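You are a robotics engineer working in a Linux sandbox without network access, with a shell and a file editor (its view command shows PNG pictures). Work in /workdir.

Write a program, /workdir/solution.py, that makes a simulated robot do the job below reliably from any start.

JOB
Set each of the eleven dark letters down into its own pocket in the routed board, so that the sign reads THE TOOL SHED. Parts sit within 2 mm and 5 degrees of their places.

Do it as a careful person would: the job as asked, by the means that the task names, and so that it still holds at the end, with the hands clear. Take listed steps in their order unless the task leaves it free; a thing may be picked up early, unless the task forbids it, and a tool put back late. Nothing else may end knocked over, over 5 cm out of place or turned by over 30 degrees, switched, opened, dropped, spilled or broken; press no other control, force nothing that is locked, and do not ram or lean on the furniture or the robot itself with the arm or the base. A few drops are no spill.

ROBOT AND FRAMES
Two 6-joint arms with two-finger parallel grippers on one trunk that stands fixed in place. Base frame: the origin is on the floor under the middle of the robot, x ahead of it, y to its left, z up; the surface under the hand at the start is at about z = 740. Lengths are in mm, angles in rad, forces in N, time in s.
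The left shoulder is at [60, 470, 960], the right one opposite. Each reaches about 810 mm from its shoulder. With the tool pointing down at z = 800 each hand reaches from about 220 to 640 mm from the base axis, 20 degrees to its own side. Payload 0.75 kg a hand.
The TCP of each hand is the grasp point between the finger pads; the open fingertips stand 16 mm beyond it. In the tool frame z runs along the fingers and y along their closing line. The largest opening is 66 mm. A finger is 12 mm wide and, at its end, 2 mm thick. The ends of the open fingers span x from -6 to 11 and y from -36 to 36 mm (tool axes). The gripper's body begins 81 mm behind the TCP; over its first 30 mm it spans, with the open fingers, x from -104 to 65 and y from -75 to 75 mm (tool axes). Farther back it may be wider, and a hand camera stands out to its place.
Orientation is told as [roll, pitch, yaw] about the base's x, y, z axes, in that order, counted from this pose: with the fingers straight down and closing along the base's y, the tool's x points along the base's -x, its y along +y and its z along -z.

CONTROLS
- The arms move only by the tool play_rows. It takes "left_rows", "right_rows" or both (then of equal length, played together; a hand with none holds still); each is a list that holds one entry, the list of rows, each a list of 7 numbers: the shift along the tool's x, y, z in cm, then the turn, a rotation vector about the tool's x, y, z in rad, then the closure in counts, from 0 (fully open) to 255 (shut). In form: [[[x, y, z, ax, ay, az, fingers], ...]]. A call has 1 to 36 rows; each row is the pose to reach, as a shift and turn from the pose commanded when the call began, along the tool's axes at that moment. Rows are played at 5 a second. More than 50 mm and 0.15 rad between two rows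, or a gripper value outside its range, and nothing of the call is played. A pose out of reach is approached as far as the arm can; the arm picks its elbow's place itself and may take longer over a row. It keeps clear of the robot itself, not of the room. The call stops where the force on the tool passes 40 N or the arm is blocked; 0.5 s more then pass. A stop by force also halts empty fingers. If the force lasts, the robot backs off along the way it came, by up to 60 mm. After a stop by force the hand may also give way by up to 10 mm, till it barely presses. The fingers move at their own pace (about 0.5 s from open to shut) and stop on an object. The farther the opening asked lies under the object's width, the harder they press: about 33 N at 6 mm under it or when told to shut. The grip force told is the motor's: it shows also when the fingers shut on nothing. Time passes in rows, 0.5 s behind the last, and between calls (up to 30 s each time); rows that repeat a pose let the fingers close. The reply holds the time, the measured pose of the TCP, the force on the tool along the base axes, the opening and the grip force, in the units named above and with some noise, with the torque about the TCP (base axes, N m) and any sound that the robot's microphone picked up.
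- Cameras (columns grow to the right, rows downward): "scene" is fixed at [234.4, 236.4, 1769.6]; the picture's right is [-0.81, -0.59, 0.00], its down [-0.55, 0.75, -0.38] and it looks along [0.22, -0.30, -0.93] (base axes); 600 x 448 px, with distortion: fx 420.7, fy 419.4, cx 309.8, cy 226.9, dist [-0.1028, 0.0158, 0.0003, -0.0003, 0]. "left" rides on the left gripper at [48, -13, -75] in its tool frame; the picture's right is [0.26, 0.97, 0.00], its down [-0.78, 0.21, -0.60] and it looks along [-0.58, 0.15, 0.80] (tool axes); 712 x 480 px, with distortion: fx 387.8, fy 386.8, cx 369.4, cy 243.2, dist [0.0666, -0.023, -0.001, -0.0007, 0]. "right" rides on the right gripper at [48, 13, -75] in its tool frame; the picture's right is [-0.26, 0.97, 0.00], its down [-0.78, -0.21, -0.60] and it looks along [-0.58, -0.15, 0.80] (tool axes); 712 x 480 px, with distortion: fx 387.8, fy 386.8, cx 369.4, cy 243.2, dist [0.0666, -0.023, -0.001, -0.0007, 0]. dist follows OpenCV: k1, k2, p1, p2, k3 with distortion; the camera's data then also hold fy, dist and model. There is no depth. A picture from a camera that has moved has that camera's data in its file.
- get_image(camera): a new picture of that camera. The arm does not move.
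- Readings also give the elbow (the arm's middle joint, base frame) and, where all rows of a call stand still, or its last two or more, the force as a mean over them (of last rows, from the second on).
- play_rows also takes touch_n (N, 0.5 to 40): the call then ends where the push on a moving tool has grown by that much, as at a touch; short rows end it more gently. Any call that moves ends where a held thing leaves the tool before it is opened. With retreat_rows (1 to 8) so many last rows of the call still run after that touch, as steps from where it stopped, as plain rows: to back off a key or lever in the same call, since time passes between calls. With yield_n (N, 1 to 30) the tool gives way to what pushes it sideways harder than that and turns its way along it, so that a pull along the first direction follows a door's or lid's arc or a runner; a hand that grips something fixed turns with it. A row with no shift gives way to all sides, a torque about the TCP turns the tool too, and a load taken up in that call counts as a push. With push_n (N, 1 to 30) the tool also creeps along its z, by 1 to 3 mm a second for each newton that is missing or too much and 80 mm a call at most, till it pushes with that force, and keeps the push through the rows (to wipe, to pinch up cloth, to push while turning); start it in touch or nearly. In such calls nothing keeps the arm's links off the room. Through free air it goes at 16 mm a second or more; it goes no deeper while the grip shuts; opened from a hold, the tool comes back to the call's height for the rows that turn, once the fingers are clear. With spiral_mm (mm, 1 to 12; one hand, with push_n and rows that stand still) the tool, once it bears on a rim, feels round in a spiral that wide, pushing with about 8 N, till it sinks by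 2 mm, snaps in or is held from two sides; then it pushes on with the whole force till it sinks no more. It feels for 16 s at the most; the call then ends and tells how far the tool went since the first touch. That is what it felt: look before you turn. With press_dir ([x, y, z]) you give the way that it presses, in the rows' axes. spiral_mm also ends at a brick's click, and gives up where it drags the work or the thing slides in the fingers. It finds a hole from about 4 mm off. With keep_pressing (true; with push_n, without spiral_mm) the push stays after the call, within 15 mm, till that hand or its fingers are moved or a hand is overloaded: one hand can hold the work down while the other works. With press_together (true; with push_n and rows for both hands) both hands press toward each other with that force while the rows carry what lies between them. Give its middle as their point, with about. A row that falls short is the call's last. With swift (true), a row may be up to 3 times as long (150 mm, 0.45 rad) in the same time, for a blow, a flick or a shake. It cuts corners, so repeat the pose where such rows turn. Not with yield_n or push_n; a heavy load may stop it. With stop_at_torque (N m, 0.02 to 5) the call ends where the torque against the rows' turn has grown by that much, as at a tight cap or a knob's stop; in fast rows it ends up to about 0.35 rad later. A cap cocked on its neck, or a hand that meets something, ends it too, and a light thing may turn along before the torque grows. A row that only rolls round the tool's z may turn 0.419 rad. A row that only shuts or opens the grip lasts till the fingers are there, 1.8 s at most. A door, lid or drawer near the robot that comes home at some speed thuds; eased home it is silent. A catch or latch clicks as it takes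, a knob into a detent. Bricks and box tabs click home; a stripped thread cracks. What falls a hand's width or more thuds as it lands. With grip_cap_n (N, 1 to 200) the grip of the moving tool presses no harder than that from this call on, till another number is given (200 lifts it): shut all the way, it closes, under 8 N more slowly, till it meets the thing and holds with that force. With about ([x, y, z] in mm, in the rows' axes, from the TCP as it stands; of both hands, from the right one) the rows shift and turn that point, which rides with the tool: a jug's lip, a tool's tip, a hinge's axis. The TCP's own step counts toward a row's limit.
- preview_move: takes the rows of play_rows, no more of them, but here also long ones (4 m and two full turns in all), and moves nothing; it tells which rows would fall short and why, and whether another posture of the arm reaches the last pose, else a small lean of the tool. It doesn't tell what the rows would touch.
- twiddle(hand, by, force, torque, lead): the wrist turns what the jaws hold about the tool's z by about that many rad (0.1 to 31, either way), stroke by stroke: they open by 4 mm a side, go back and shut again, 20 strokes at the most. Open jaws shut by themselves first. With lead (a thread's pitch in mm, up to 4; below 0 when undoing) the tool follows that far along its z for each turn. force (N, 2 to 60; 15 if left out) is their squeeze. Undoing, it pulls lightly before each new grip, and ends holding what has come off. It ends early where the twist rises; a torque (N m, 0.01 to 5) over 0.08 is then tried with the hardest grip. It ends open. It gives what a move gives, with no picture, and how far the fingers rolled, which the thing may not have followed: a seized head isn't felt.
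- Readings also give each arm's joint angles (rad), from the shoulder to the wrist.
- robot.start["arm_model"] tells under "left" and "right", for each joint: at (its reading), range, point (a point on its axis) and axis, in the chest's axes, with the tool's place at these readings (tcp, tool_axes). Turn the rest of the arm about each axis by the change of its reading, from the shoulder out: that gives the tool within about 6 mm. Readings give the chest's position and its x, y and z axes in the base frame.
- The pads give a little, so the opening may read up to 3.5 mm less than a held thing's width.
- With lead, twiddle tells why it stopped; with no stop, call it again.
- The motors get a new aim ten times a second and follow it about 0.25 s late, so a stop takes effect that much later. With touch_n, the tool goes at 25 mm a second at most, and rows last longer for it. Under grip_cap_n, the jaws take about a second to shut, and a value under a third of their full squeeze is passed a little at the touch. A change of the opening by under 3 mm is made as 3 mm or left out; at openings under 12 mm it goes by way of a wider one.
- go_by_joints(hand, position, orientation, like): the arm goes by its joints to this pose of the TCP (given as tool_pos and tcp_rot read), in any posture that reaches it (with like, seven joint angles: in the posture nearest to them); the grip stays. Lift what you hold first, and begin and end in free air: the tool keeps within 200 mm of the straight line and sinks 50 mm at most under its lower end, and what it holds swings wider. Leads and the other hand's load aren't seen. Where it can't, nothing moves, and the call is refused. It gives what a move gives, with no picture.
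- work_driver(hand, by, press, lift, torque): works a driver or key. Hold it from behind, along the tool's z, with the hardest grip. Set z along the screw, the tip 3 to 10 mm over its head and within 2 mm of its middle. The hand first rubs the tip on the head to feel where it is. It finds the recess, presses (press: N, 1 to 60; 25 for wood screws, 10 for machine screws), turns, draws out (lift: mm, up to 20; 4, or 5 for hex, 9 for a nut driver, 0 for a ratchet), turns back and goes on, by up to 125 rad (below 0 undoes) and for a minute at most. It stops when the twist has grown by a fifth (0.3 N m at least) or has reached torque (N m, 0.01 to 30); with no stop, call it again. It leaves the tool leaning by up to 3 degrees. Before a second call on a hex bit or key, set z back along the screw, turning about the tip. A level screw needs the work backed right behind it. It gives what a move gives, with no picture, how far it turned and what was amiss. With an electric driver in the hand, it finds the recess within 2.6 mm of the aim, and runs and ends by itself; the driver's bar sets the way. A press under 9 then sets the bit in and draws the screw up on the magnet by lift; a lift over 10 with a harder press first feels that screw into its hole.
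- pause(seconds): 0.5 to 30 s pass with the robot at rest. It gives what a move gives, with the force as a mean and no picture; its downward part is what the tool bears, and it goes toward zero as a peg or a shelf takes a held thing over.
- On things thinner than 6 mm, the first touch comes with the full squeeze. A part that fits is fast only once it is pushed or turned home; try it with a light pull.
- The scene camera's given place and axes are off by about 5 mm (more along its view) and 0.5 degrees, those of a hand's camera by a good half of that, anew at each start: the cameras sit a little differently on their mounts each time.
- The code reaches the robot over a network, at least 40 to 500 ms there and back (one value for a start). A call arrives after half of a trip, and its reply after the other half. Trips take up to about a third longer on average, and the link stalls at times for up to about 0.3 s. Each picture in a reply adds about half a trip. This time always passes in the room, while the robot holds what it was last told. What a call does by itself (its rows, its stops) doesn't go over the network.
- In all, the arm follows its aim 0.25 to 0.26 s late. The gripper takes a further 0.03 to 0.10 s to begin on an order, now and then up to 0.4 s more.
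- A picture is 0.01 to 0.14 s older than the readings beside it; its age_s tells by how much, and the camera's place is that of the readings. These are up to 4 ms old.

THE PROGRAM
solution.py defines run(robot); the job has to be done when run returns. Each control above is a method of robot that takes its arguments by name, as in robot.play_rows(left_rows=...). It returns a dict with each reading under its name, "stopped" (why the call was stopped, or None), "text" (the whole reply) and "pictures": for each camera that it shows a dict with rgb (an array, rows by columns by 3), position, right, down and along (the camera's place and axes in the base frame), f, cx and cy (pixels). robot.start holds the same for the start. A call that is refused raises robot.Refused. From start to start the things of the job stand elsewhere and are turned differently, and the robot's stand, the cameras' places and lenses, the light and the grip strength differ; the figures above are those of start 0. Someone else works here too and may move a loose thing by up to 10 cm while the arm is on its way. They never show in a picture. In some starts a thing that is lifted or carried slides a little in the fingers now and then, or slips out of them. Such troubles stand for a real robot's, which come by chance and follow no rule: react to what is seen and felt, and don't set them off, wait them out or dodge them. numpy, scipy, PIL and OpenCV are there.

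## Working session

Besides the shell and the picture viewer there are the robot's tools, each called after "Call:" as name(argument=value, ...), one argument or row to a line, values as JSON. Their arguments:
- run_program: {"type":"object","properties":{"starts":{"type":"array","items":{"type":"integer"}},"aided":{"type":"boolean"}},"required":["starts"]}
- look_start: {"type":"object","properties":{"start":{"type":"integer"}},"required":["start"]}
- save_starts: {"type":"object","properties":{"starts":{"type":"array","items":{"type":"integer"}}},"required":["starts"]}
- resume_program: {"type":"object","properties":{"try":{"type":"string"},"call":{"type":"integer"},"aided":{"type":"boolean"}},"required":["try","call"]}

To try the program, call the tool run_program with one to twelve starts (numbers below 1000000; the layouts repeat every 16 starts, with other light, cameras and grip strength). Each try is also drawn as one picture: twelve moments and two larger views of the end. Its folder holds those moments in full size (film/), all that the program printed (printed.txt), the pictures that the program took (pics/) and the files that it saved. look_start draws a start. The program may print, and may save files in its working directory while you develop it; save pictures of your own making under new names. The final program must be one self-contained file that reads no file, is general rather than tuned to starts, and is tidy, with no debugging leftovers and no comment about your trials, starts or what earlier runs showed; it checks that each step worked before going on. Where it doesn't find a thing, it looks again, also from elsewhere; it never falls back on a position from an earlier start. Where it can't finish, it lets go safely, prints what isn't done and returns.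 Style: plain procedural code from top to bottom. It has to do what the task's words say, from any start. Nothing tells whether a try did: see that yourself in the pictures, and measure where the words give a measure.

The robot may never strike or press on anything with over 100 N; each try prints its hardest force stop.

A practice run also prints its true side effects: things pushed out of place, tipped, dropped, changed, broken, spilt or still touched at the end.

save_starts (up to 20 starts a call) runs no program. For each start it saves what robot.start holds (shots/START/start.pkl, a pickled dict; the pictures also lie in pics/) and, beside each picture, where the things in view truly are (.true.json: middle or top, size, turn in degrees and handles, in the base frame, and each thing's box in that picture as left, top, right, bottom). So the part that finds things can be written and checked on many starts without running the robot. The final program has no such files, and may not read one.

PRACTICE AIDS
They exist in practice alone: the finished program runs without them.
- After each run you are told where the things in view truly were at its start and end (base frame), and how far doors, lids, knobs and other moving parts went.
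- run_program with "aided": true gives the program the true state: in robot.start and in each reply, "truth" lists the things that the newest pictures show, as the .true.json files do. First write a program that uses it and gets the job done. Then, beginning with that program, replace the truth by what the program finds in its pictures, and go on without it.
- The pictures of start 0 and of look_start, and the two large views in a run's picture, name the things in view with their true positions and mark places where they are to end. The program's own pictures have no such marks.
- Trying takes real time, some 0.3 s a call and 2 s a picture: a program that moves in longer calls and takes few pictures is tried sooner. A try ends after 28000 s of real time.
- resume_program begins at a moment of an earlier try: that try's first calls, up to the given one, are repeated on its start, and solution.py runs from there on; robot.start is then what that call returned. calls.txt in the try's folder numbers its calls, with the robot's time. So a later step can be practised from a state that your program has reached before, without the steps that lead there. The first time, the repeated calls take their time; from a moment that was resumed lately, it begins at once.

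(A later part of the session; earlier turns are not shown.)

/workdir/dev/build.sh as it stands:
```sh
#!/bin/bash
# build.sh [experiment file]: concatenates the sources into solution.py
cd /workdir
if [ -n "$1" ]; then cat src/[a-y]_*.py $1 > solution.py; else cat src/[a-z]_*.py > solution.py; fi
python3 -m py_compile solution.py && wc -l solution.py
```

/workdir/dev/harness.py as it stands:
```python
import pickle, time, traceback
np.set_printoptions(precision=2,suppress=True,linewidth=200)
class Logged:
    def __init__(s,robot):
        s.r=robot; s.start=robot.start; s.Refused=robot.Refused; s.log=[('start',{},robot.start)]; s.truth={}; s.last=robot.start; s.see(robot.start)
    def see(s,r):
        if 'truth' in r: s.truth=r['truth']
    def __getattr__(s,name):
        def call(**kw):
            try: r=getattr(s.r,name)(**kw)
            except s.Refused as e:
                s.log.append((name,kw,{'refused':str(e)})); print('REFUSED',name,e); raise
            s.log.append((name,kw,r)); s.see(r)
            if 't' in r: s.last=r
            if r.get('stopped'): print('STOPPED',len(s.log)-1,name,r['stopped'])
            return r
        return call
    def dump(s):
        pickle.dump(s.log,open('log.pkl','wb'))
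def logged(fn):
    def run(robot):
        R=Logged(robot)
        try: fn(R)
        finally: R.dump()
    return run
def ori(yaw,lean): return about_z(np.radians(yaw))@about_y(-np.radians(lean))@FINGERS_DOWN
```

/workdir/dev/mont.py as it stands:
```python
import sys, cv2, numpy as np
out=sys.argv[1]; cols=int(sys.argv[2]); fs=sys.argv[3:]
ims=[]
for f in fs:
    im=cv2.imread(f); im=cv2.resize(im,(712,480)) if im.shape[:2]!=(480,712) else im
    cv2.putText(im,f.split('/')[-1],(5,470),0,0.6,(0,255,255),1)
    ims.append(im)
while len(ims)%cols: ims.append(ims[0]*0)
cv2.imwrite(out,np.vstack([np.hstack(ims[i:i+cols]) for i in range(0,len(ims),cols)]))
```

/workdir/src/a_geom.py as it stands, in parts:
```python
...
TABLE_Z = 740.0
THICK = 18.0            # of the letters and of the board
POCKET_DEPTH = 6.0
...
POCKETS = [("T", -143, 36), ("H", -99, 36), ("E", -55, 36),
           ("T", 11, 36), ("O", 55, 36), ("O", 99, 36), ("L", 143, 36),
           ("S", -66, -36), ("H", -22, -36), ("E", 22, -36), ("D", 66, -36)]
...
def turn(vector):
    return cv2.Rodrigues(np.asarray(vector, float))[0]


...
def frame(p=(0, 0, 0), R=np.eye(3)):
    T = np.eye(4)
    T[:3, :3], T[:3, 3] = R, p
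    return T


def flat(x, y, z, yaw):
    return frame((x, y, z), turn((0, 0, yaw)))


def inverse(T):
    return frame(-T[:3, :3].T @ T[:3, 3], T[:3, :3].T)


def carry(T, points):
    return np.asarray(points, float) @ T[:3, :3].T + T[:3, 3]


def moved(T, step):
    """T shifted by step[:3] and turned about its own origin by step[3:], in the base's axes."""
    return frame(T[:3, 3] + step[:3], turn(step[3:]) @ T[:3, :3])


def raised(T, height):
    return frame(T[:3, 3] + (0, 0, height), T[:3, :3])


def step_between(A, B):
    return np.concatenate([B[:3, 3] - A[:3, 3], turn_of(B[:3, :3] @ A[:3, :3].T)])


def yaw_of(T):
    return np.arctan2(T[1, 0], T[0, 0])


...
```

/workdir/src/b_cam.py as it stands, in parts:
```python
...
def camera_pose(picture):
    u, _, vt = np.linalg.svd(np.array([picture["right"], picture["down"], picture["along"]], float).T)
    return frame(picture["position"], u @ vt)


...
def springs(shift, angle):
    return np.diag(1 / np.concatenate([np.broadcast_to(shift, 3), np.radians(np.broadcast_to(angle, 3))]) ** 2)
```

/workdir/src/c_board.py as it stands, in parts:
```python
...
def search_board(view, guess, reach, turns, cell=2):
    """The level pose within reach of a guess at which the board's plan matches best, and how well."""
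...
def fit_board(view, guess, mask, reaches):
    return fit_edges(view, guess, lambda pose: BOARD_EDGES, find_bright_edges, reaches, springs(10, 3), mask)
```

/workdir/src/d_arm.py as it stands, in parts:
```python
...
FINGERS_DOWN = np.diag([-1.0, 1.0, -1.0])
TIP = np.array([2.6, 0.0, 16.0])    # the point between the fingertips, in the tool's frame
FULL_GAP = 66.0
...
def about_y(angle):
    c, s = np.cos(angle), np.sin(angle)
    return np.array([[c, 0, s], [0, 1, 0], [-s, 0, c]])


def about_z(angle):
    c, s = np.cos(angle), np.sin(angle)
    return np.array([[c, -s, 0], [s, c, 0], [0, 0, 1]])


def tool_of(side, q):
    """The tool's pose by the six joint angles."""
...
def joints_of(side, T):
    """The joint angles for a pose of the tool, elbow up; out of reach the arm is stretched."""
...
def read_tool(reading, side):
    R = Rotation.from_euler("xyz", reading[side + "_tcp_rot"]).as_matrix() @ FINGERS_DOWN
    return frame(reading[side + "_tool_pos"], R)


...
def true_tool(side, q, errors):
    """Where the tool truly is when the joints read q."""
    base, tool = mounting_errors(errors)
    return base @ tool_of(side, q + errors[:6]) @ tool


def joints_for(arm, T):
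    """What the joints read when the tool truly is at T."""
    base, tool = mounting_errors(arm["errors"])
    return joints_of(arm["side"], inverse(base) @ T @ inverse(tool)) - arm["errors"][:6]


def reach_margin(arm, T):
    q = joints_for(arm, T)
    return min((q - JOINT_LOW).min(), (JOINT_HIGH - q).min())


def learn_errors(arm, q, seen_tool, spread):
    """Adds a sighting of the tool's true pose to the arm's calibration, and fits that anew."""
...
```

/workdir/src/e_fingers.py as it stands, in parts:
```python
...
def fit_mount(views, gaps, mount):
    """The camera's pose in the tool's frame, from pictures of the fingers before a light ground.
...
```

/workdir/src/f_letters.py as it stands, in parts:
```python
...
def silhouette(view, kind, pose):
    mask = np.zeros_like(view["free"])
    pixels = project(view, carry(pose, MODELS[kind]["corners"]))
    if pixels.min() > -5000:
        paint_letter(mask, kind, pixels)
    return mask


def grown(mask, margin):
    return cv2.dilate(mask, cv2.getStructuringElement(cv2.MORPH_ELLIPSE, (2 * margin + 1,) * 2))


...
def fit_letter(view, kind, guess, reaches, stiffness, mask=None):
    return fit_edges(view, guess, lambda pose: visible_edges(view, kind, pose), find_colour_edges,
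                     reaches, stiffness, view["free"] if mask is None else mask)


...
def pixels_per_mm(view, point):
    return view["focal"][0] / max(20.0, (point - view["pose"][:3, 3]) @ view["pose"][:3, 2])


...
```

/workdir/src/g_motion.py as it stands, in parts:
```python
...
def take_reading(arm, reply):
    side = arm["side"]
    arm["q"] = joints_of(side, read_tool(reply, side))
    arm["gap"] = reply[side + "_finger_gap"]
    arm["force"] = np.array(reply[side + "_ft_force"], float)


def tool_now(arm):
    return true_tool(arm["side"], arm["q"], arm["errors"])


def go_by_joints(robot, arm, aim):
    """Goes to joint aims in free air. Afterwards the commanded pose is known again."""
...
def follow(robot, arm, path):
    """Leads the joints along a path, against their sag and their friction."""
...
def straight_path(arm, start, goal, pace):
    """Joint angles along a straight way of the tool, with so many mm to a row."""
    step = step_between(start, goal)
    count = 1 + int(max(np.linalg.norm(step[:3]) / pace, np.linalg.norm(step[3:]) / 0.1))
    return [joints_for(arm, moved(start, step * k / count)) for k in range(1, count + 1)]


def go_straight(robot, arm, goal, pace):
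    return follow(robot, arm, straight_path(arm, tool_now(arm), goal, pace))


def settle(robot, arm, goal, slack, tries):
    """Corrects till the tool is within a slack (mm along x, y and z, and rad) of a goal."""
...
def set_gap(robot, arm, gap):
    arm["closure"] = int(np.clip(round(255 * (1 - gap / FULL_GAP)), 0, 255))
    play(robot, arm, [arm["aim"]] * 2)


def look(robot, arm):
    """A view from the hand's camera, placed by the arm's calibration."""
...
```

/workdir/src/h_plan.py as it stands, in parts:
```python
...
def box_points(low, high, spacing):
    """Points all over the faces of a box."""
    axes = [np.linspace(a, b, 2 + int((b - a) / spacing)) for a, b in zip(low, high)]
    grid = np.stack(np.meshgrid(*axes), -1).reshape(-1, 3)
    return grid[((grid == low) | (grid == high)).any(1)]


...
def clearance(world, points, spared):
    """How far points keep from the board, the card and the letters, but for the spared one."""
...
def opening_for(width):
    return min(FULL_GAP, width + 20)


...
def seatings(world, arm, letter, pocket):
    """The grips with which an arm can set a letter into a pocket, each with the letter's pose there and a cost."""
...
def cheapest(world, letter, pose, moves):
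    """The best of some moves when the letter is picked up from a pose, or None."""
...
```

```bash
cd /workdir; cat > src/i_travel.py <<'EOF'
# ---------------------------------------------------------------- getting about

def room_for(world, arm, q):
    """How far the hand, with anything in it, keeps from the things on the table."""
    tool = true_tool(arm["side"], q, arm["errors"])
    load = carry(tool, box_points((-30, -36, 0), (30, 36, 36), 36))
    points = np.vstack([carry(tool, BODY_POINTS), load])
    return min(clearance(world, points, arm["held"]), points[:, 2].min() - TABLE_Z)


def swing_path(world, arm, start, goal):
    """Joint angles from one posture to another, drawn up and in on the way as far as needed."""
    def path(lift, fold, count):
        part = np.linspace(0, 1, count + 1)[1:, None]
        return start + (goal - start) * part + np.sin(np.pi * part) * (0, -lift, fold, 0, 0, 0)

    wanted = min(30, room_for(world, arm, start) - 2, room_for(world, arm, goal) - 2)
    best = None
    for lift, fold in ((0, 0), (0.1, 0.08), (0.2, 0.3), (0.3, 0.3), (0.45, 0.7), (0.7, 0.9)):
        room = min(room_for(world, arm, q) for q in path(lift, fold, 14))
        if best is None or room > best[0]:
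            best = (room, lift, fold)
        if room >= wanted:
            break
    poses = [tool_of(arm["side"], q) for q in [start, *path(*best[1:], 14)]]
    steps = np.array([step_between(a, b) for a, b in zip(poses, poses[1:])])
    rows = 14 * max(np.linalg.norm(steps[:, :3], axis=1).max() / 36, np.linalg.norm(steps[:, 3:], axis=1).max() / 0.13)
    return list(path(*best[1:], 1 + int(rows)))


def aloft(tool):
    return raised(tool, max(0.0, CARRY_Z - carry(tool, TIP)[2]))


def travel(robot, world, arm, goal):
    """Goes straight up, across, and straight down to a goal; tells whether nothing stopped the arm."""
    now = tool_now(arm)
    path = straight_path(arm, now, aloft(now), 15)
    path += swing_path(world, arm, path[-1], joints_for(arm, aloft(goal)))
    path += straight_path(arm, aloft(goal), goal, 12)
    return not follow(robot, arm, path)


def park_pose(side):
    return frame((290, 330 if side == "left" else -330, 1010), FINGERS_DOWN)


def hand_pose(x, y, z, yaw, lean):
    """A pose of the tool with its yaw and its lean about the closing line in degrees."""
    return frame((x, y, z), about_z(np.radians(yaw)) @ about_y(-np.radians(lean)) @ FINGERS_DOWN)


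# ---------------------------------------------------------------- calibrating against the board

def board_mask(world, view, arm):
    """The pixels in which neither the fingers nor any letter hide the board."""
    covered = np.zeros_like(view["free"])
    for letter in world["letters"]:
        pose = tool_now(arm) @ letter["hold"] if letter is arm["held"] else letter["pose"]
        if letter is arm["held"] or pose[2, 3] > TABLE_Z + THICK:
            covered |= grown(silhouette(view, letter["kind"], pose), int(2 + 1.5 * pixels_per_mm(view, pose[:3, 3])))
    return view["free"] & (1 - covered)


def sight_board(world, arm, view, doubt):
    """Puts a view in its true place by the board in it, which may be so many mm from where it is expected.

    Returns how many edge points bear that out, 0 if the board wasn't found.
    """
    board = world["board"]
    if doubt > 5:
        board = search_board(view, board, doubt, np.radians(np.arange(-8, 9, 2)))[0]
    board, share, count = fit_board(view, board, view["free"], (10, 8, 6, 4, 3, 2, 2))
    if share < 0.6 or count < 80:
        return 0
    view["pose"] = world["board"] @ inverse(board) @ view["pose"]
    view["pose"] = view["pose"]
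    return count


def learn_from(arm, view, count):
    learn_errors(arm, arm["q"], view["pose"] @ inverse(arm["mount"]), 0.25 * max(1, 500 / count))


def calibrate(robot, world, arm):
    """Finds the camera's place on the hand and the arm's errors; tells whether that worked."""
    out = 1 if arm["side"] == "left" else -1
    x, y = world["board"][:2, 3]
    for shift in (0, -25, 25):
        travel(robot, world, arm, hand_pose(x - 55 + shift, y + out * 70, 820, 0, -10))
        views, gaps = [], []
        for gap in (32, FULL_GAP):
            set_gap(robot, arm, gap)
            views.append(look(robot, arm))
            gaps.append(arm["gap"])
        arm["mount"], share = fit_mount(views, gaps, arm["told_mount"])
        if share > 0.6:
            break
    else:
        return False
    for ahead, aside, z, yaw, lean in ((-55, 70, 830, 0, -10), (-90, 150, 920, -45, -5), (-10, 150, 870, -100, 10),
                                       (30, 90, 860, -150, -28), (-40, 30, 850, 80, -28), (-70, 40, 880, 20, -25),
                                       (-30, 40, 850, -40, 22)):
        tool = hand_pose(x + ahead, y + out * aside, z, out * yaw, lean)
        if reach_margin(arm, tool) > 0 and travel(robot, world, arm, tool):
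            view = look(robot, arm)
            count = sight_board(world, arm, view, 44 if len(arm["sightings"]) < 3 else 16)
            if count:
                learn_from(arm, view, count)
    return len(arm["sightings"]) >= 4


EOF
sed -i '/^    view\["pose"\] = view\["pose"\]$/d' src/i_travel.py
cat > dev/p4.py <<'EOF'
from lib import *
for side,out in (('left',1),('right',-1)):
  arm=dict(side=side,errors=np.zeros(18))
  for ahead, aside, z, yaw, lean in ((-55, 70, 830, 0, -10), (-90, 150, 920, -45, -5), (-10, 150, 870, -100, 10),
                                       (30, 90, 860, -150, -28), (-40, 30, 850, 80, -28), (-70, 40, 880, 20, -25),
                                       (-30, 40, 850, -40, 22),(-30,100,860,150,-20),(-50,100,860,100,-10),(0,100,860,120,-25),(0,60,860,-170,-25)):
    T=hand_pose(495+ahead,out*aside,z,out*yaw,lean); q=joints_for(arm,T)
    cam=carry(T,(48,0,-75)); d=T[:3,:3]@(-.58,0.15*out,.8); 
    print(side,yaw,lean,q,'%.2f'%reach_margin(arm,T),cam+d*(758-cam[2])/d[2])
EOF
cd dev; python3 p4.py
```

```text
left 0 -10 [-0.77  0.97  0.78 -0.12  1.52 -0.75] 0.23 [480.77  96.03 758.  ]
left -45 -5 [-0.75  0.51  1.32  0.    1.41  0.04] 0.69 [508.08 107.22 758.  ]
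left -100 10 [-0.59  0.66  1.22 -0.17  1.19  1.22] 0.54 [501.78  21.97 758.  ]
left -150 -28 [-0.84  0.95  0.79  0.49  1.32  1.68] 0.25 [522.78  54.96 758.  ]
left 80 -28 [-0.7   0.8   1.12 -0.49  1.02 -1.88] 0.40 [430.85  52.58 758.  ]
left 20 -25 [-0.73  1.21  0.2  -0.41  1.92 -1.19] -0.10 [440.99  80.41 758.  ]
left -40 22 [-0.83  0.7   1.26  0.07  0.8  -0.17] 0.50 [611.37 -29.22 758.  ]
left 150 -20 [-0.77  0.57  1.45  0.12  0.78  2.82] 0.08 [420.21  91.43 758.  ]
left 100 -10 [-0.73  0.64  1.3  -0.12  1.07 -2.42] 0.48 [404.76 149.12 758.  ]
left 120 -25 [-0.65  0.62  1.4  -0.25  0.73 -2.59] 0.31 [457.04 106.92 758.  ]
left -170 -25 [-0.88  0.83  1.    0.42  1.12  1.94] 0.37 [475.51  26.69 758.  ]
right 0 -10 [0.77 0.97 0.78 0.12 1.52 0.75] 0.23 [480.77 -96.03 758.  ]
right -45 -5 [ 0.75  0.51  1.32 -0.    1.41 -0.04] 0.69 [ 508.08 -107.22  758.  ]
right -100 10 [ 0.59  0.66  1.22  0.17  1.19 -1.22] 0.54 [501.78 -21.97 758.  ]
right -150 -28 [ 0.84  0.95  0.79 -0.49  1.32 -1.68] 0.25 [522.78 -54.96 758.  ]
right 80 -28 [0.7  0.8  1.12 0.49 1.02 1.88] 0.40 [430.85 -52.58 758.  ]
right 20 -25 [0.73 1.21 0.2  0.41 1.92 1.19] -0.10 [440.99 -80.41 758.  ]
right -40 22 [ 0.83  0.7   1.26 -0.07  0.8   0.17] 0.50 [611.37  29.22 758.  ]
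right 150 -20 [ 0.77  0.57  1.45 -0.12  0.78 -2.82] 0.08 [420.21 -91.43 758.  ]
right 100 -10 [0.73 0.64 1.3  0.12 1.07 2.42] 0.48 [ 404.76 -149.12  758.  ]
right 120 -25 [0.65 0.62 1.4  0.25 0.73 2.59] 0.31 [ 457.04 -106.92  758.  ]
right -170 -25 [ 0.88  0.83  1.   -0.42  1.12 -1.94] 0.37 [475.51 -26.69 758.  ]
```

```bash
cd /workdir; python3 - <<'EOF'
s=open('src/i_travel.py').read()
a=s.index("    for ahead, aside, z, yaw, lean in"); b=s.index("        tool = hand_pose(x + ahead")
s=s[:a]+'''    for ahead, aside, z, yaw, lean in ((-55, 70, 830, 0, -10), (-20, 40, 855, 85, -28), (-70, 110, 880, 20, -22),
                                       (-90, 150, 920, -45, -5), (-50, 70, 845, -55, 22), (-10, 150, 870, -100, 10),
                                       (30, 90, 860, -150, -28)):
'''+s[b:]
open('src/i_travel.py','w').write(s)
EOF
cat > dev/x2.py <<'EOF'
def new_arm(robot, side):
    told = inverse(read_tool(robot.start, side)) @ camera_pose(robot.start["pictures"][side])
    arm = {"side": side, "errors": np.zeros(18), "sightings": [], "told_mount": told, "mount": told,
           "bias": np.zeros(6), "closure": 0, "held": None}
    take_reading(arm, robot.start)
    return arm
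def show(tag,a,b):
    d=step_between(b,a); print('   ',tag,d[:3],np.degrees(d[3:]))
def truth_near(robot,pose):
    T=[t for t in robot.truth if 'letter' in t['name']]
    return min(T,key=lambda t:np.linalg.norm(np.array(t['centre'])-pose[:3,3])) if T else None
def pinched(tool,pose,grip):
    hold=inverse(tool)@pose; ideal=inverse(grip['tool'])
    middle=carry(hold@grip['tool'],TIP); axis=(hold@grip['tool'])[:3,1]
    R=turn(np.cross(axis,(0,1,0)))
    return frame(middle*(1,0,1),R)@frame(-middle)@hold
def pick(robot,world,arm,letter,grip):
    arm['closure']=int(255*(1-opening_for(grip['width'])/66))
    tool=letter['pose']@grip['tool']
    travel(robot,world,arm,raised(tool,28)); show('above',tool_now(arm),raised(tool,28))
    view=look(robot,arm)
    pose,share,n=fit_letter(view,letter['kind'],letter['pose'],(9,7,5,3,2,2),springs((5,5,1.5),(0.5,0.5,5)))
    show('seen %.2f %d'%(share,n),pose,letter['pose'])
    letter['pose']=pose; tool=flat(*pose[:3,3],yaw_of(pose))@grip['tool']
    go_straight(robot,arm,tool,8); show('down',tool_now(arm),tool)
    ok=settle(robot,arm,tool,np.array([1.5,1.5,1.2,.03,.03,.03]),5); show('settled %s'%ok,tool_now(arm),tool)
    set_gap(robot,arm,0); print('    gap',arm['gap'],'of',grip['width'],robot.last[arm['side']+'_grasp_force']); show('closed',tool_now(arm),tool)
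    letter['hold']=pinched(tool_now(arm),pose,grip); arm['held']=letter
def relook(robot,world,arm,letter,learn):
    view=look(robot,arm); tool=tool_now(arm)
    local=dict(view,pose=arm['mount'])
    hold,share,n=fit_letter(local,letter['kind'],letter['hold'],(9,7,5,3,2,2),springs(1.5,2))
    show('hold %.2f %d gap %.1f'%(share,n,arm['gap']),hold,letter['hold']); letter['hold']=hold
    view['free']=board_mask(world,view,arm); c=sight_board(world,arm,view,0)
    seen=view['pose']@inverse(arm['mount']); show('board %d'%c,seen,tool)
    if c and learn: learn_from(arm,view,c)
    return seen@inverse(tool_now(arm))
@logged
def run(robot):
    arms={s:new_arm(robot,s) for s in ('left','right')}
    world=dict(board=flat(495,0,758,-np.pi/2),card=flat(645,0,740,-np.pi/2),letters=[dict(kind=t['name'][0].upper(),pose=flat(*t['centre'],np.radians(t['yaw']))) for t in robot.start['truth'] if 'letter' in t['name']])
    method=int(robot.start['left_tool_pos'][2]*10)%2 if METHOD is None else METHOD
    for s in ('right','left'): go_by_joints(robot,arms[s],joints_of(s,park_pose(s)))
    for side,pockets in (('left',(0,1,2)),('right',(3,4,7,8,9))):
        arm=arms[side]; print(side,'calibrated',calibrate(robot,world,arm),len(arm['sightings']),arm['errors'][:6],arm['errors'][6:9])
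        for p in pockets:
            opts=[(l,cheapest(world,l,l['pose'],seatings(world,arm,l,p))) for l in world['letters'] if l['kind']==POCKETS[p][0] and not l.get('done')]
            opts=[o for o in opts if o[1]]
            if not opts: continue
            letter,move=min(opts,key=lambda o:o[1]['cost']); grip=move['grip']; seat=move['goal']
            print('==',p,letter['kind'],side,grip['width'],round(np.degrees(grip['lean'])),'call',len(robot.log))
            pick(robot,world,arm,letter,grip)
            travel(robot,world,arm,raised(seat,POCKET_DEPTH+12)@inverse(letter['hold']))
            drift=relook(robot,world,arm,letter,True)
            insert(robot,world,arm,letter,seat,drift,grip,method)
            letter['done']=True; letter['pose']=seat; arm['held']=None
            set_gap(robot,arm,grip['width']+4)
            go_straight(robot,arm,raised(tool_now(arm),30),6)
            look(robot,arm); t=truth_near(robot,seat); print('    TRUTH',t['centre'],t['yaw'],t['tilt'],'IN' if t['centre'][2]<764 and t['tilt']<2 else 'OUT')
        travel(robot,world,arm,park_pose(side))
METHOD=None
def insert(robot,world,arm,letter,seat,drift,grip,method):
    where=lambda: drift@tool_now(arm)@letter['hold']
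    goal=lambda h: inverse(drift)@raised(seat,POCKET_DEPTH+h)@inverse(letter['hold'])
    show('hover',where(),seat)
    for i in range(5):
        go_straight(robot,arm,goal(2.5),4); show('near',where(),seat)
        d=step_between(where(),raised(seat,POCKET_DEPTH+2.5))
        if (abs(d[:2])<0.6).all() and abs(d[2])<1.5: break
    drift=relook(robot,world,arm,letter,False); show('near seen',where(),seat)
    if method==0:
        side=arm['side']; down=tool_of(side,arm['q'])[:3,:3].T@(0,0,-1)
        r=robot.play_rows(**{side+'_rows':[[[0,0,0,0,0,0,255]]*10]},push_n=5,spiral_mm=3,press_dir=down.tolist())
        take_reading(arm,r); print('   ',r['t'],[l for l in r['text'].split('\n') if not l.startswith(('left_','right_','chest','t:','truth'))],arm['force']); show('spiral',where(),seat)
        drift=relook(robot,world,arm,letter,False); show('after seen',where(),seat)
        arm['aim']=arm['q']-sag(arm['q'])
        set_gap(robot,arm,grip['width']+4)
        go_straight(robot,arm,raised(tool_now(arm),30),6); go_by_joints(robot,arm,arm['aim'])
    else:
        bias=arm['bias'].copy()
        follow(robot,arm,straight_path(arm,tool_now(arm),goal(-4),1.5)); arm['bias']=bias.copy(); show('down F%s'%arm['force'],where(),seat)
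        for k in range(4):
            if where()[2,3]-seat[2,3]<POCKET_DEPTH-2.2: break
            r=1.0+0.5*k
            path=[joints_for(arm,moved(goal(-4),np.array([r*np.cos(a),r*np.sin(a),0,0,0,0]))) for a in np.linspace(0,4*np.pi,12)]+[joints_for(arm,goal(-4))]
            follow(robot,arm,path); arm['bias']=bias.copy(); show('wiggle F%s'%arm['force'],where(),seat)
        drift=relook(robot,world,arm,letter,False); show('after seen',where(),seat)
        follow(robot,arm,straight_path(arm,tool_now(arm),goal(-12),2)); arm['bias']=bias.copy(); show('push F%s'%arm['force'],where(),seat)
EOF
cat dev/harness.py dev/x2.py > /tmp/x.py; sed -i 's/^METHOD=None/METHOD=1/' /tmp/x.py; dev/build.sh /tmp/x.py
```

```text
1089 solution.py
```

Call:
run_program(
  starts=[1],
  aided=true,
)

```text
start 1: the program ran to its end; ended at 314 s after 197 calls; force stops 1, the hardest at 40 N; side effects: none; picture: runs/010_start1/film.png
truly, at the start (base frame, mm): t-shaped letter middle [533.0, -281.0, 749.0], turned -85.0 degrees; h-shaped letter middle [407.0, 276.0, 749.0], turned -135.0 degrees; e-shaped letter middle [457.0, -379.0, 749.0], turned -27.0 degrees; t-shaped letter middle [490.0, 353.0, 749.0], turned 172.0 degrees; o-shaped letter middle [664.0, 285.0, 749.0], turned -42.0 degrees; o-shaped letter middle [682.0, -369.0, 749.0], turned -135.0 degrees; l-shaped letter middle [397.0, 383.0, 749.0], turned 100.0 degrees; s-shaped letter middle [454.0, -278.0, 749.0], turned -84.0 degrees; h-shaped letter middle [567.0, -373.0, 749.0], turned 32.0 degrees; e-shaped letter middle [552.0, 256.0, 749.0], turned -123.0 degrees; d-shaped letter middle [612.0, -273.0, 749.0], turned -154.0 degrees; routed sign board middle [495.0, 0.0, 749.0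], turned -90.0 degrees
truly, at the end (base frame, mm): t-shaped letter middle [532.0, -11.0, 761.0], turned -90.0 degrees; h-shaped letter middle [532.0, 99.0, 761.0], turned 90.0 degrees; t-shaped letter middle [533.0, 143.0, 764.0], turned -90.0 degrees; o-shaped letter middle [664.0, 285.0, 749.0], turned -42.0 degrees; o-shaped letter middle [531.0, -55.0, 761.0], turned -90.0 degrees; l-shaped letter middle [397.0, 383.0, 749.0], turned 100.0 degrees; s-shaped letter middle [377.0, -323.0, 749.0], turned -88.0 degrees; e-shaped letter middle [532.0, 54.0, 761.0], turned -90.0 degrees; d-shaped letter middle [612.0, -273.0, 749.0], turned -154.0 degrees; radio module middle [463.0, 538.0, 758.0], turned -90.0 degrees; motor driver middle [517.0, 538.0, 760.0], turned -90.0 degrees; motor driver middle [517.0, 583.0, 760.0], turned -90.0 degrees
3 -0.05]
    hover [-3.49  1.58 15.54] [ 0.34  0.88 -1.07]
    near [-0.1   0.92  9.66] [0.17 0.08 0.04]
    near [ 0.95 -0.43  7.72] [ 0.05 -0.14  0.07]
    near [-0.49 -1.38  7.  ] [-0.23  0.03  0.02]
    near [-0.38  1.56  9.85] [ 0.4   0.19 -0.04]
    near [-0.3   1.22  9.26] [0.17 0.08 0.04]
    hold 0.74 152 gap 45.0 [ 0.03  0.03 -0.11] [ 0.05  0.09 -0.01]
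    board 224 [-0.13  0.12  0.09] [-0.04 -0.12 -0.08]
    near seen [-0.98  2.72  9.56] [0.3  0.04 0.12]
    down F[4.3 5.5 9.9] [0.74 0.39 5.22] [ 0.22 -0.13  0.11]
    wiggle F[16.9 16.6 -1.7] [1.48 0.9  4.99] [ 0.33 -0.4  -0.1 ]
    wiggle F[16.3 14.8 -0.1] [1.8  0.59 4.89] [ 0.33 -0.4  -0.16]
    wiggle F[15.  13.9  0.3] [1.45 0.89 4.76] [ 0.28 -0.35 -0.08]
    wiggle F[12.8 10.3 -3.9] [ 1.53 -1.14  3.49] [ 0.17 -0.13 -0.13]
    hold 0.75 152 gap 45.0 [ 0.05 -0.08 -0.35] [ 0.25  0.09 -0.09]
    board 205 [0.15 0.26 0.07] [-0.13  0.06 -0.07]
    after seen [0.39 0.26 4.02] [0.15 0.38 0.11]
    push F[-5.1 -9.2 11.7] [ 1.34 -1.24 -0.75] [ 0.03 -0.07 -0.18]
    TRUTH [460.0, 22.0, 761.0] 90.0 0 IN
== 9 E right 46 -16 call 177
    above [ 0.88 -0.88  1.41] [-0.26 -0.36  0.05]
    seen 0.63 189 [ 1.51 -0.18  0.55] [-0.02 -0.76  0.26]
    down [ 0.73 -0.03 -0.28] [ 0.1  -0.17  0.31]
    settled True [ 0.73 -0.03 -0.28] [ 0.1  -0.17  0.31]
    gap 45.0 of 46 23.7
    closed [ 1.23  0.07 -0.97] [ 0.05 -0.27  0.3 ]
    hold 0.71 154 gap 45.0 [-0.85 -0.3   0.46] [-0.84 -0.7  -0.38]
    board 169 [ 0.06  0.1  -0.22] [ 0.09  0.26 -0.14]
    hover [-3.03  1.04 16.1 ] [-0.75 -0.4   0.21]
    near [-0.85 -1.15  5.82] [-0.17  0.31 -0.11]
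    near [ 0.3  -0.31  6.5 ] [ 0.09 -0.21  0.03]
    near [-0.04 -0.    7.7 ] [ 0.09 -0.1   0.06]
    hold 0.70 169 gap 45.0 [-0.06  0.24  0.04] [ 0.86 -0.09  0.42]
    board 158 [ 0.08 -0.15 -0.14] [ 0.13  0.32 -0.19]
    near seen [-0.84  1.    8.18] [ 0.05  1.03 -0.05]
    down F[14.8 13.3 -1.4] [-0.07  0.47  4.75] [ 0.39 -0.11 -0.06]
    wiggle F[12.5 11.7 -1.8] [1.1  1.12 5.11] [ 0.1  -0.26  0.14]
    wiggle F[13.7 12.2 -3.8] [1.63 0.96 5.04] [ 0.33 -0.16 -0.06]
    wiggle F[ 9.3  9.1 -3.5] [1.7  0.82 4.9 ] [ 0.11 -0.14 -0.06]
    wiggle F[15.1 13.4 -1.7] [1.51 1.84 4.83] [ 0.22 -0.14 -0.17]
    hold 0.67 155 gap 45.0 [ 0.14 -0.24 -0.27] [-0.68  0.06 -0.33]
    board 153 [ 0.34 -0.11 -0.12] [ 0.08  0.35 -0.12]
    after seen [0.2  3.52 5.29] [ 0.25 -0.76  0.02]
    push F[-14.3 -13.   13.1] [2.27 2.73 4.96] [ 0.91 -0.62 -0.21]
    TRUTH [459.0, -20.0, 764.0] -90.0 13 OUT
```

```bash
cd /workdir; cat runs/010_start1/printed.txt | head -150; ls runs/010_start1/pics | head -100 | tr '\n' ' '
```

```text
left calibrated True 7 [ 0.    0.   -0.01 -0.02  0.01 -0.01] [ 0.5   0.79 -0.66]
== 0 T left 46 -8 call 22
    above [-1.32  0.17 -0.1 ] [-0.13  0.36  0.14]
    seen 0.79 120 [ 0.44  0.04 -2.06] [-0.05 -0.01 -0.23]
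    down [-2.01  0.83 -1.24] [0.12 0.55 0.11]
    settled True [ 0.18  0.06 -0.46] [ 0.01 -0.13  0.12]
    gap 45.3 of 46 24.2
    closed [-0.12 -0.13 -0.26] [ 0.12 -0.15 -0.07]
    hold 0.81 109 gap 45.3 [-0.78  0.04  0.64] [ 0.09  0.38 -0.1 ]
    board 148 [ 0.13 -0.58 -0.3 ] [ 0.13 -0.07 -0.07]
    hover [ 0.26  0.99 18.18] [-0.37 -0.31 -0.19]
    near [ 1.94 -0.51  7.8 ] [-0.02 -0.3   0.18]
    near [-0.78 -0.2   7.82] [ 0.1   0.32 -0.25]
    near [-1.09  0.16  6.62] [-0.01  0.15 -0.1 ]
    near [ 1.17 -1.35 12.04] [-0.13 -0.13  0.04]
    near [1.02 0.08 8.91] [-0.02 -0.25  0.06]
    hold 0.68 91 gap 45.3 [ 2.09  0.04 -2.09] [0.71 5.75 0.49]
    board 127 [ 0.01 -0.28  0.36] [ 0.11 -0.07 -0.06]
    near seen [ 1.53 -1.04 11.09] [-5.73 -1.   -0.33]
    down F[-17.6  12.6   6. ] [ 1.81 -1.74  7.31] [-0.53 -0.31  0.09]
    wiggle F[ 19.  -14.1  -1.6] [ 2.02 -1.78  7.27] [-0.36 -0.72  0.11]
    wiggle F[ 19.1 -11.4  -0.5] [ 2.39 -1.22  7.29] [-0.47 -0.54  0.22]
    wiggle F[ 19.4 -11.7  -0.5] [ 2.75 -1.29  7.23] [-0.01 -0.55  0.03]
    wiggle F[ 19.6 -12.8  -2.2] [ 2.67 -1.49  7.18] [-0.36 -0.54  0.16]
    hold 0.73 88 gap 45.3 [ 0.47 -0.12 -1.13] [ 1.21 -0.61  0.54]
    board 117 [-0.06 -0.3  -0.13] [ 0.04 -0.1  -0.04]
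    after seen [ 3.39 -1.1   7.87] [ 0.2  -1.76 -0.31]
    push F[-5.4  2.9 11.9] [ 3.61 -1.27  6.  ] [-0.63 -1.11 -0.3 ]
    TRUTH [534.0, 143.0, 764.0] -89.0 8 OUT
== 1 H left 32 -12 call 47
    above [-0.28  2.06  1.62] [ 0.15  0.05 -0.03]
    seen 0.65 168 [ 0.58 -0.5  -2.22] [-0.06  0.56 -0.42]
    down [-0.15 -0.42  0.34] [-0.05 -0.13  0.17]
    settled True [-0.15 -0.42  0.34] [-0.05 -0.13  0.17]
    gap 30.9 of 32 23.8
    closed [ 0.64 -1.12 -0.36] [-0.05 -0.13  0.17]
    hold 0.69 142 gap 30.9 [-0.57  0.15 -1.22] [-0.88 -0.4   0.05]
    board 259 [ 0.12  0.04 -0.29] [ 0.02  0.03 -0.04]
    hover [-1.53  0.67 18.01] [-0.87  0.44 -0.39]
    near [0.33 0.06 7.26] [ 0.15 -0.09  0.23]
    hold 0.60 143 gap 30.9 [-0.26  0.1   0.29] [-0.28 -0.95  0.05]
    board 221 [ 0.29 -0.01 -0.25] [ 0.05  0.06 -0.06]
    near seen [0.3  1.06 7.06] [-0.11  1.    0.19]
    down F[ 5.4 -4.3  3.3] [ 0.06 -0.91  3.51] [0.02 0.03 0.01]
    hold 0.68 143 gap 30.9 [-0.14  0.05 -0.12] [-0.54 -0.83 -0.07]
    board 199 [-0.02 -0.02 -0.01] [-0.02 -0.04  0.03]
    after seen [-0.46  0.35  3.59] [-0.57  0.86  0.08]
    push F[-8.6  6.7  9.9] [-0.59 -1.01 -0.92] [ 0.07  0.05 -0.26]
    TRUTH [531.0, 99.0, 761.0] 90.0 0 IN
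== 2 E left 46 -20 call 61
    above [0.43 1.08 2.55] [-0.03 -0.2   0.14]
    seen 0.63 168 [-0.31  0.65 -0.48] [-0.42 -0.82 -0.13]
    down [-1.89  0.19 -1.32] [ 0.    0.44 -0.04]
    settled True [-0.02 -1.28  0.37] [ 0.04 -0.11 -0.11]
    gap 45.3 of 46 24.2
    closed [ 1.57 -1.77  0.76] [-0.03 -0.52 -0.09]
    hold 0.54 141 gap 45.3 [-0.06  0.62  0.55] [ 1.04 -1.23  0.73]
    board 189 [-0.01  0.1   0.11] [-0.07 -0.12  0.  ]
    hover [ 0.03  1.43 18.1 ] [ 1.06 -1.33 -0.31]
    near [1.08 0.61 7.61] [-0.06 -0.04  0.04]
    near [-0.66  0.04  8.82] [0.06 0.45 0.14]
    near [ 0.   -0.09  7.42] [-0.06  0.06 -0.23]
    hold 0.65 176 gap 45.3 [ 0.19 -0.08  0.65] [1.7  3.78 0.11]
    board 145 [0.02 0.14 0.18] [ 0.09 -0.14 -0.01]
    near seen [0.46 0.16 6.65] [-3.61 -1.58  0.39]
    down F[-20.3  15.8   2.2] [-0.23 -0.52  4.3 ] [-0.32 -0.2   0.39]
    wiggle F[ 24.  -17.5  -5.1] [-1.02 -0.78  0.64] [ 0.08  0.01 -0.2 ]
    hold 0.61 164 gap 45.3 [ 1.01 -0.4  -2.01] [-1.83 -0.32 -0.62]
    board 130 [-0.09  0.13  0.21] [ 0.07 -0.08  0.05]
    after seen [-0.13 -0.35  2.62] [ 0.37  2.   -0.01]
    push F[ 18.2 -12.2   0.9] [ 0.37 -1.79  1.55] [-0.26 -0.18 -0.16]
    TRUTH [532.0, 54.0, 761.0] -90.0 0 IN
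right calibrated True 7 [-0.   -0.   -0.    0.02 -0.03 -0.05] [-4.03 -4.35 -0.05]
== 3 T right 46 -32 call 100
    above [-4.25 -0.55 -2.91] [-0.39  0.86 -0.08]
    seen 0.70 124 [ 1.48  0.41 -0.8 ] [-0.43  0.17  0.31]
    down [1.45 1.4  1.25] [ 0.11 -0.15 -0.07]
    settled True [0.45 0.7  0.62] [ 0.15 -0.05  0.1 ]
    gap 45.3 of 46 23.9
    closed [-1.34  0.4   0.59] [0.09 0.09 0.08]
    hold 0.94 103 gap 45.3 [-1.97 -0.22  1.84] [-0.05  3.8   0.12]
    board 313 [-0.03  0.38  0.22] [ 0.01 -0.22 -0.03]
    hover [-1.71  1.13 14.71] [ 3.69 -0.05  0.03]
    near [ 1.34  1.03 11.28] [ 0.18 -0.11 -0.18]
    near [0.05 0.51 9.31] [ 0.01 -0.02  0.27]
    hold 0.93 103 gap 45.3 [-0.02  0.    0.04] [ 0.01 -0.01 -0.06]
    board 290 [0.14 0.07 0.21] [ 0.05 -0.23 -0.07]
    near seen [-0.95  1.56  9.41] [ 0.02 -0.01  0.32]
    down F[-4.8 -4.   3.8] [ 0.08 -0.99  2.86] [-0.08 -0.07  0.03]
    hold 0.91 103 gap 45.3 [ 0.02 -0.02 -0.04] [ 0.08 -0.02  0.04]
    board 261 [0.06 0.26 0.04] [ 0.08 -0.17 -0.07]
    after seen [-1.16  0.54  3.16] [-0.12  0.16  0.09]
    push F[-19.5 -14.7   6.1] [ 0.67 -0.17 -2.82] [ 0.14 -0.03 -0.2 ]
    TRUTH [531.0, -11.0, 761.0] -90.0 0 IN
== 4 O right 46 -28 call 119
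    above [-3.75 -2.35 -2.43] [-0.3   0.47 -0.24]
    seen 0.53 149 [ 1.41  0.66 -0.16] [ 0.19 -0.13  0.37]
    down [ 0.74 -1.68  1.65] [-0.13 -0.32 -0.1 ]
    settled True [0.15 0.82 0.33] [ 0.25 -0.05 -0.21]
    gap 45.6 of 46 23.5
    closed [0.15 1.22 0.13] [ 0.25 -0.05 -0.21]
    hold 0.61 155 gap 45.6 [-1.32 -0.1  -0.13] [0.26 0.51 0.45]
    board 306 [-0.27  0.21 -0.07] [ 0.09 -0.14 -0.03]
    hover [-2.38  0.13 18.06] [ 0.58  0.46 -0.03]
    near [-0.06  0.89  8.99] [ 0.15 -0.    0.05]
    near [0.38 0.44 8.76] [-0.08 -0.09 -0.17]
    hold 0.67 155 gap 45.6 [-0.02  0.01 -0.03] [ 0.22 -0.19  0.18]
    board 279 [-0.12  0.19  0.56] [ 0.09 -0.15  0.01]
    near seen [-0.48  1.7   9.18] [-0.26  0.22 -0.2 ]
    down F[-4.3 -3.2  8. ] [0.4  0.53 6.15] [ 0.12  0.04 -0.27]
    wiggle F[16.6  9.8 -3. ] [1.2  0.22 5.89] [ 0.28 -0.12 -0.47]
    wiggle F[17.6 12.1 -2. ] [0.59 0.95 6.11] [ 0.39 -0.12 -0.36]
    wiggle F[17.8 10.3 -0.8] [1.76 1.06 5.82] [ 0.4  -0.07 -0.33]
    wiggle F[17.6  9.3 -4.6] [ 0.58 -1.03  0.46] [-0.22  0.16 -0.17]
    hold 0.67 155 gap 45.6 [ 0.14  0.06 -0.2 ] [-0.58  0.5  -0.47]
    board 253 [-0.02  0.3   0.06] [ 0.08 -0.05 -0.06]
    after seen [-0.53  0.21  0.67] [ 0.3  -0.43 -0.  ]
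    push F[-19.  -14.7   9.4] [ 1.69 -0.05 -0.69] [ 0.36 -0.11 -0.06]
    TRUTH [531.0, -55.0, 761.0] -90.0 0 IN
== 7 S right 46 -32 call 139
    above [-2.35  0.59  2.75] [ 0.08 -0.16  0.36]
    seen 0.01 178 [ 1.37 -1.07 -0.01] [0.02 0.02 0.18]
    down [-0.04 -0.94 -1.21] [-0.18  0.   -0.15]
    settled True [ 0.26 -0.24 -0.51] [ 0.1  -0.08  0.08]
    gap 0.0 of 46 19.0
    closed [ 0.16 -0.39 -0.01] [0.05 0.01 0.25]
    hold 0.17 90 gap 0.0 [ 2.11 -1.44 -0.76] [0.72 2.29 1.74]
    board 0 [0. 0. 0.] [-0.  0. -0.]
    hover [-2.88  3.3  20.46] [ 2.13  1.38 -1.23]
    near [0.61 0.38 8.93] [ 0.08  0.14 -0.16]
    near [0.26 0.47 8.4 ] [-0.04 -0.17  0.3 ]
    hold 0.26 96 gap 0.0 [ 0.29 -0.17  1.99] [-5.11 -0.69 -2.36]
    board 0 [0. 0. 0.] [ 0. -0.  0.]
    near seen [-0.93  2.96  6.81] [-0.59 -5.75 -0.17]
    down F[-17.1 -15.1   3.8] [-0.23  0.05  3.12] [ 0.27 -0.15 -0.48]
    hold 0.30 81 gap 0.0 [-0.51  1.07 -1.02] [ 1.19 -0.71  0.27]
    board 0 [0. 0. 0.] [-0.  0. -0.]
    after seen [-0.17  0.38  3.84] [-0.56  1.17  0.15]
    push F[18.3 18.7 -5.1] [ 0.16 -0.3  -6.29] [-0.12  0.25 -0.21]
STOPPED 153 play_rows stopped in row 4 (right hand): the force on the tool passed its limit at 40 N (the readings are from after the stop); the commanded pose is now the measured one
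    TRUTH [531.0, 54.0, 761.0] -90.0 0 IN
== 8 H right 46 -20 call 155
    above [-0.78 -1.27 -1.82] [-0.18 -0.16 -0.02]
    seen 0.59 176 [ 1.34  0.39 -1.23] [-0.54 -0.06  0.44]
    down [0.09 0.08 0.23] [-0.21  0.01  0.28]
    settled True [0.09 0.08 0.23] [-0.21  0.01  0.28]
    gap 45.0 of 46 24.1
    closed [1.78 0.82 0.46] [-0.01 -0.33  0.16]
    hold 0.73 152 gap 45.0 [ 0.6   0.25 -1.11] [-0.13  0.83  1.44]
    board 233 [-0.39  0.25  0.02] [-0.14  0.03 -0.05]
000_left.json 000_left.png 000_right.json 000_right.png 000_scene.json 000_scene.png 006_left.json 006_left.png 008_left.json 008_left.png 010_left.json 010_left.png 013_left.json 013_left.png 015_left.json 015_left.png 018_left.json 018_left.png 020_left.json 020_left.png 022_left.json 022_left.png 025_left.json 025_left.png 028_left.json 028_left.png 036_left.json 036_left.png 043_left.json 043_left.png 052_left.json 052_left.png 057_left.json 057_left.png 060_left.json 060_left.png 065_left.json 065_left.png 067_left.json 067_left.png 069_left.json 069_left.png 074_left.json 074_left.png 078_left.json 078_left.png 084_left.json 084_left.png 088_left.json 088_left.png 092_left.json 092_left.png 096_left.json 096_left.png 101_right.json 101_right.png 103_right.json 103_right.png 106_right.json 106_right.png 108_right.json 108_right.png 111_right.json 111_right.png 113_right.json 113_right.png 115_right.json 115_right.png 118_right.json 118_right.png 120_right.json 120_right.png 124_right.json 124_right.png 132_right.json 132_right.png 135_right.json 135_right.png 137_right.json 137_right.png 142_right.json 142_right.png 144_right.json 144_right.png 150_right.json 150_right.png 153_right.json 153_right.png 160_right.json 160_right.png 165_right.json 165_right.png 167_right.json 167_right.png 173_right.json 173_right.png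 176_right.json 176_right.png 178_right.json 178_right.png 
```

View /workdir/runs/010_start1/film.png

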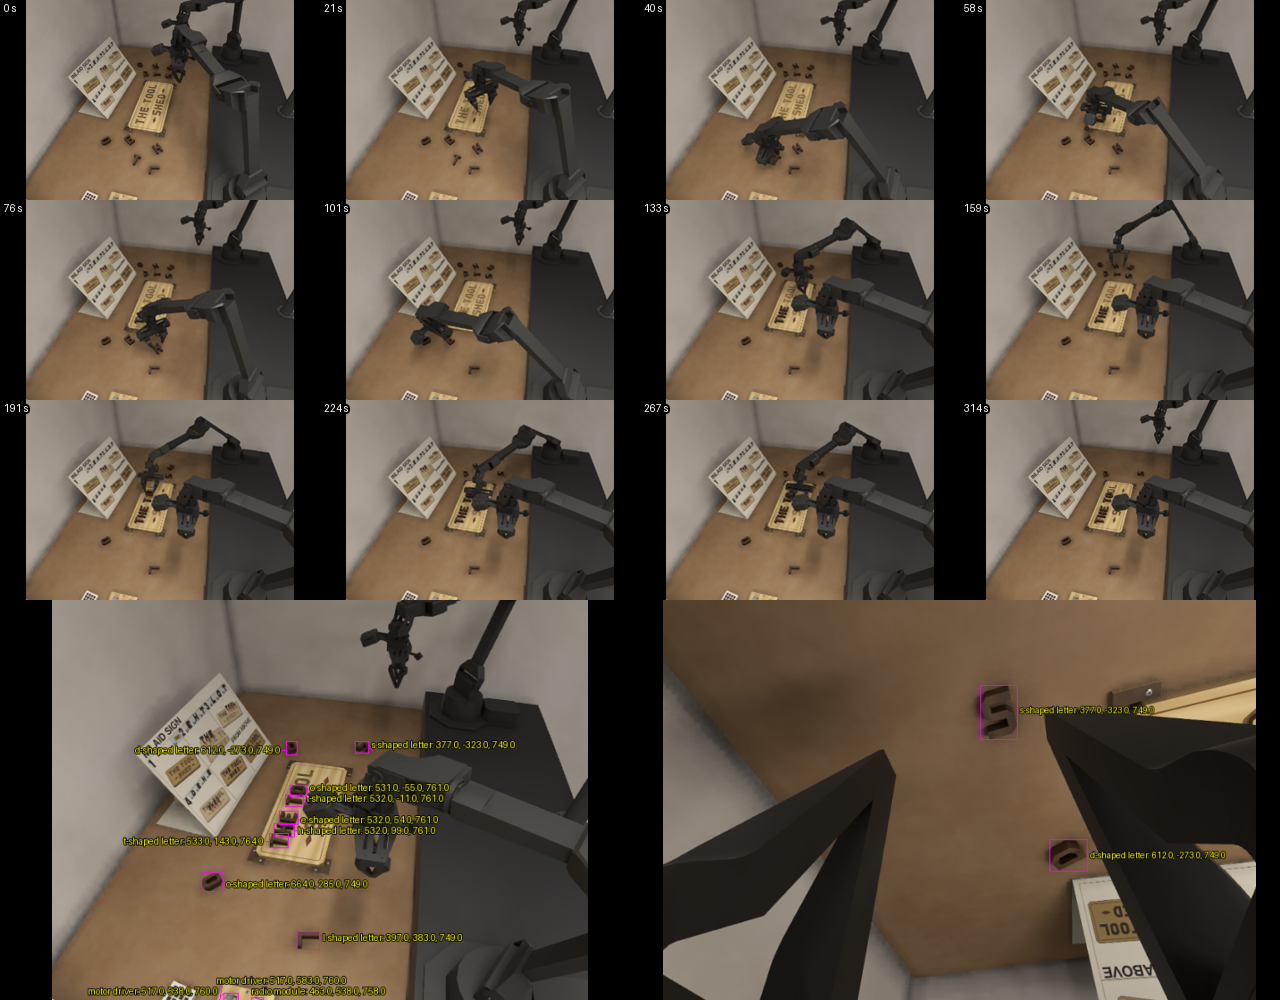

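```bash
cd /workdir/dev; cat > p5.py <<'EOF'
from lib import *
L=pickle.load(open('/workdir/runs/010_start1/log.pkl','rb')); st=L[0][2]; last=st
print({k:v for k,v in st['pictures']['left'].items() if k!='rgb'})
D={'left':[],'right':[]}
for n,kw,r in L[1:]:
    if n=='get_image':
        h=kw['camera']; M=inverse(read_tool(last,h))@camera_pose(r['pictures'][h]); M0=inverse(read_tool(st,h))@camera_pose(st['pictures'][h])
        D[h].append(step_between(M0,M)*[1,1,1,1e3,1e3,1e3]); p=r['pictures'][h]
    elif 't' in r: last=r
for h in D: print(h,np.mean(D[h],0),np.std(D[h],0),(inverse(read_tool(st,h))@camera_pose(st['pictures'][h]))[:3,3])
print({k:v for k,v in p.items() if k!='rgb'})
print(np.array(D['right'])[:12])
EOF
python3 p5.py; python3 mont.py ../pics/m.png 3 ../runs/010_start1/pics/{028,036,043,052,074,078}_left.png ../runs/010_start1/pics/{111,115,132}_right.png
```

```text
{'position': array([ 299.4,   58.9, 1114.9]), 'right': array([-0.25,  0.97,  0.01]), 'down': array([0.78, 0.2 , 0.59]), 'along': array([ 0.57,  0.16, -0.81]), 'f': 387.8, 'cx': 369.4, 'cy': 243.2, 'fy': 386.8, 'dist': array([ 0.07, -0.02, -0.  , -0.  ,  0.  ]), 'model': 'radial', 'age_s': 0.038}
left [-0.24 -0.6   0.03  0.08 -0.24 -0.67] [0.4  0.41 0.24 1.12 0.91 0.87] [ 48.38 -12.1  -75.12]
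right [ 0.88 -0.91  0.25  1.13 -0.41 -0.28] [0.76 0.54 0.4  0.9  0.87 0.83] [ 47.99  13.98 -74.27]
{'position': array([476.3,  -1.3, 880.3]), 'right': array([ 0.95, -0.28, -0.1 ]), 'down': array([-0.22, -0.9 ,  0.38]), 'along': array([-0.2 , -0.34, -0.92]), 'f': 387.8, 'cx': 369.4, 'cy': 243.2, 'fy': 386.8, 'dist': array([ 0.07, -0.02, -0.  , -0.  ,  0.  ]), 'model': 'radial', 'age_s': 0.018}
[[-0.09  0.14 -0.09  0.79  0.25  0.1 ]
 [ 0.03 -0.12 -0.51  0.91  0.3   0.07]
 [ 0.17  0.08 -0.45  0.8   0.39 -0.49]
 [ 1.09 -0.74  0.26  0.78  0.83  0.65]
 [ 0.39 -0.05 -0.21  0.65 -0.3  -0.88]
 [-0.98 -0.44 -0.44 -0.82 -0.92 -3.38]
 [-0.9  -0.81  0.06 -0.4   0.12 -0.79]
 [-1.21 -1.9   0.16  0.32 -0.54  0.04]
 [-0.32 -2.48 -0.23  0.43 -1.59 -1.01]
 [ 1.2  -0.61  0.85  2.31  0.31 -0.21]
 [ 1.12 -0.92  0.5   0.82  0.34  1.08]
 [ 1.18 -1.11  0.55  1.14 -0.47 -0.09]]
```

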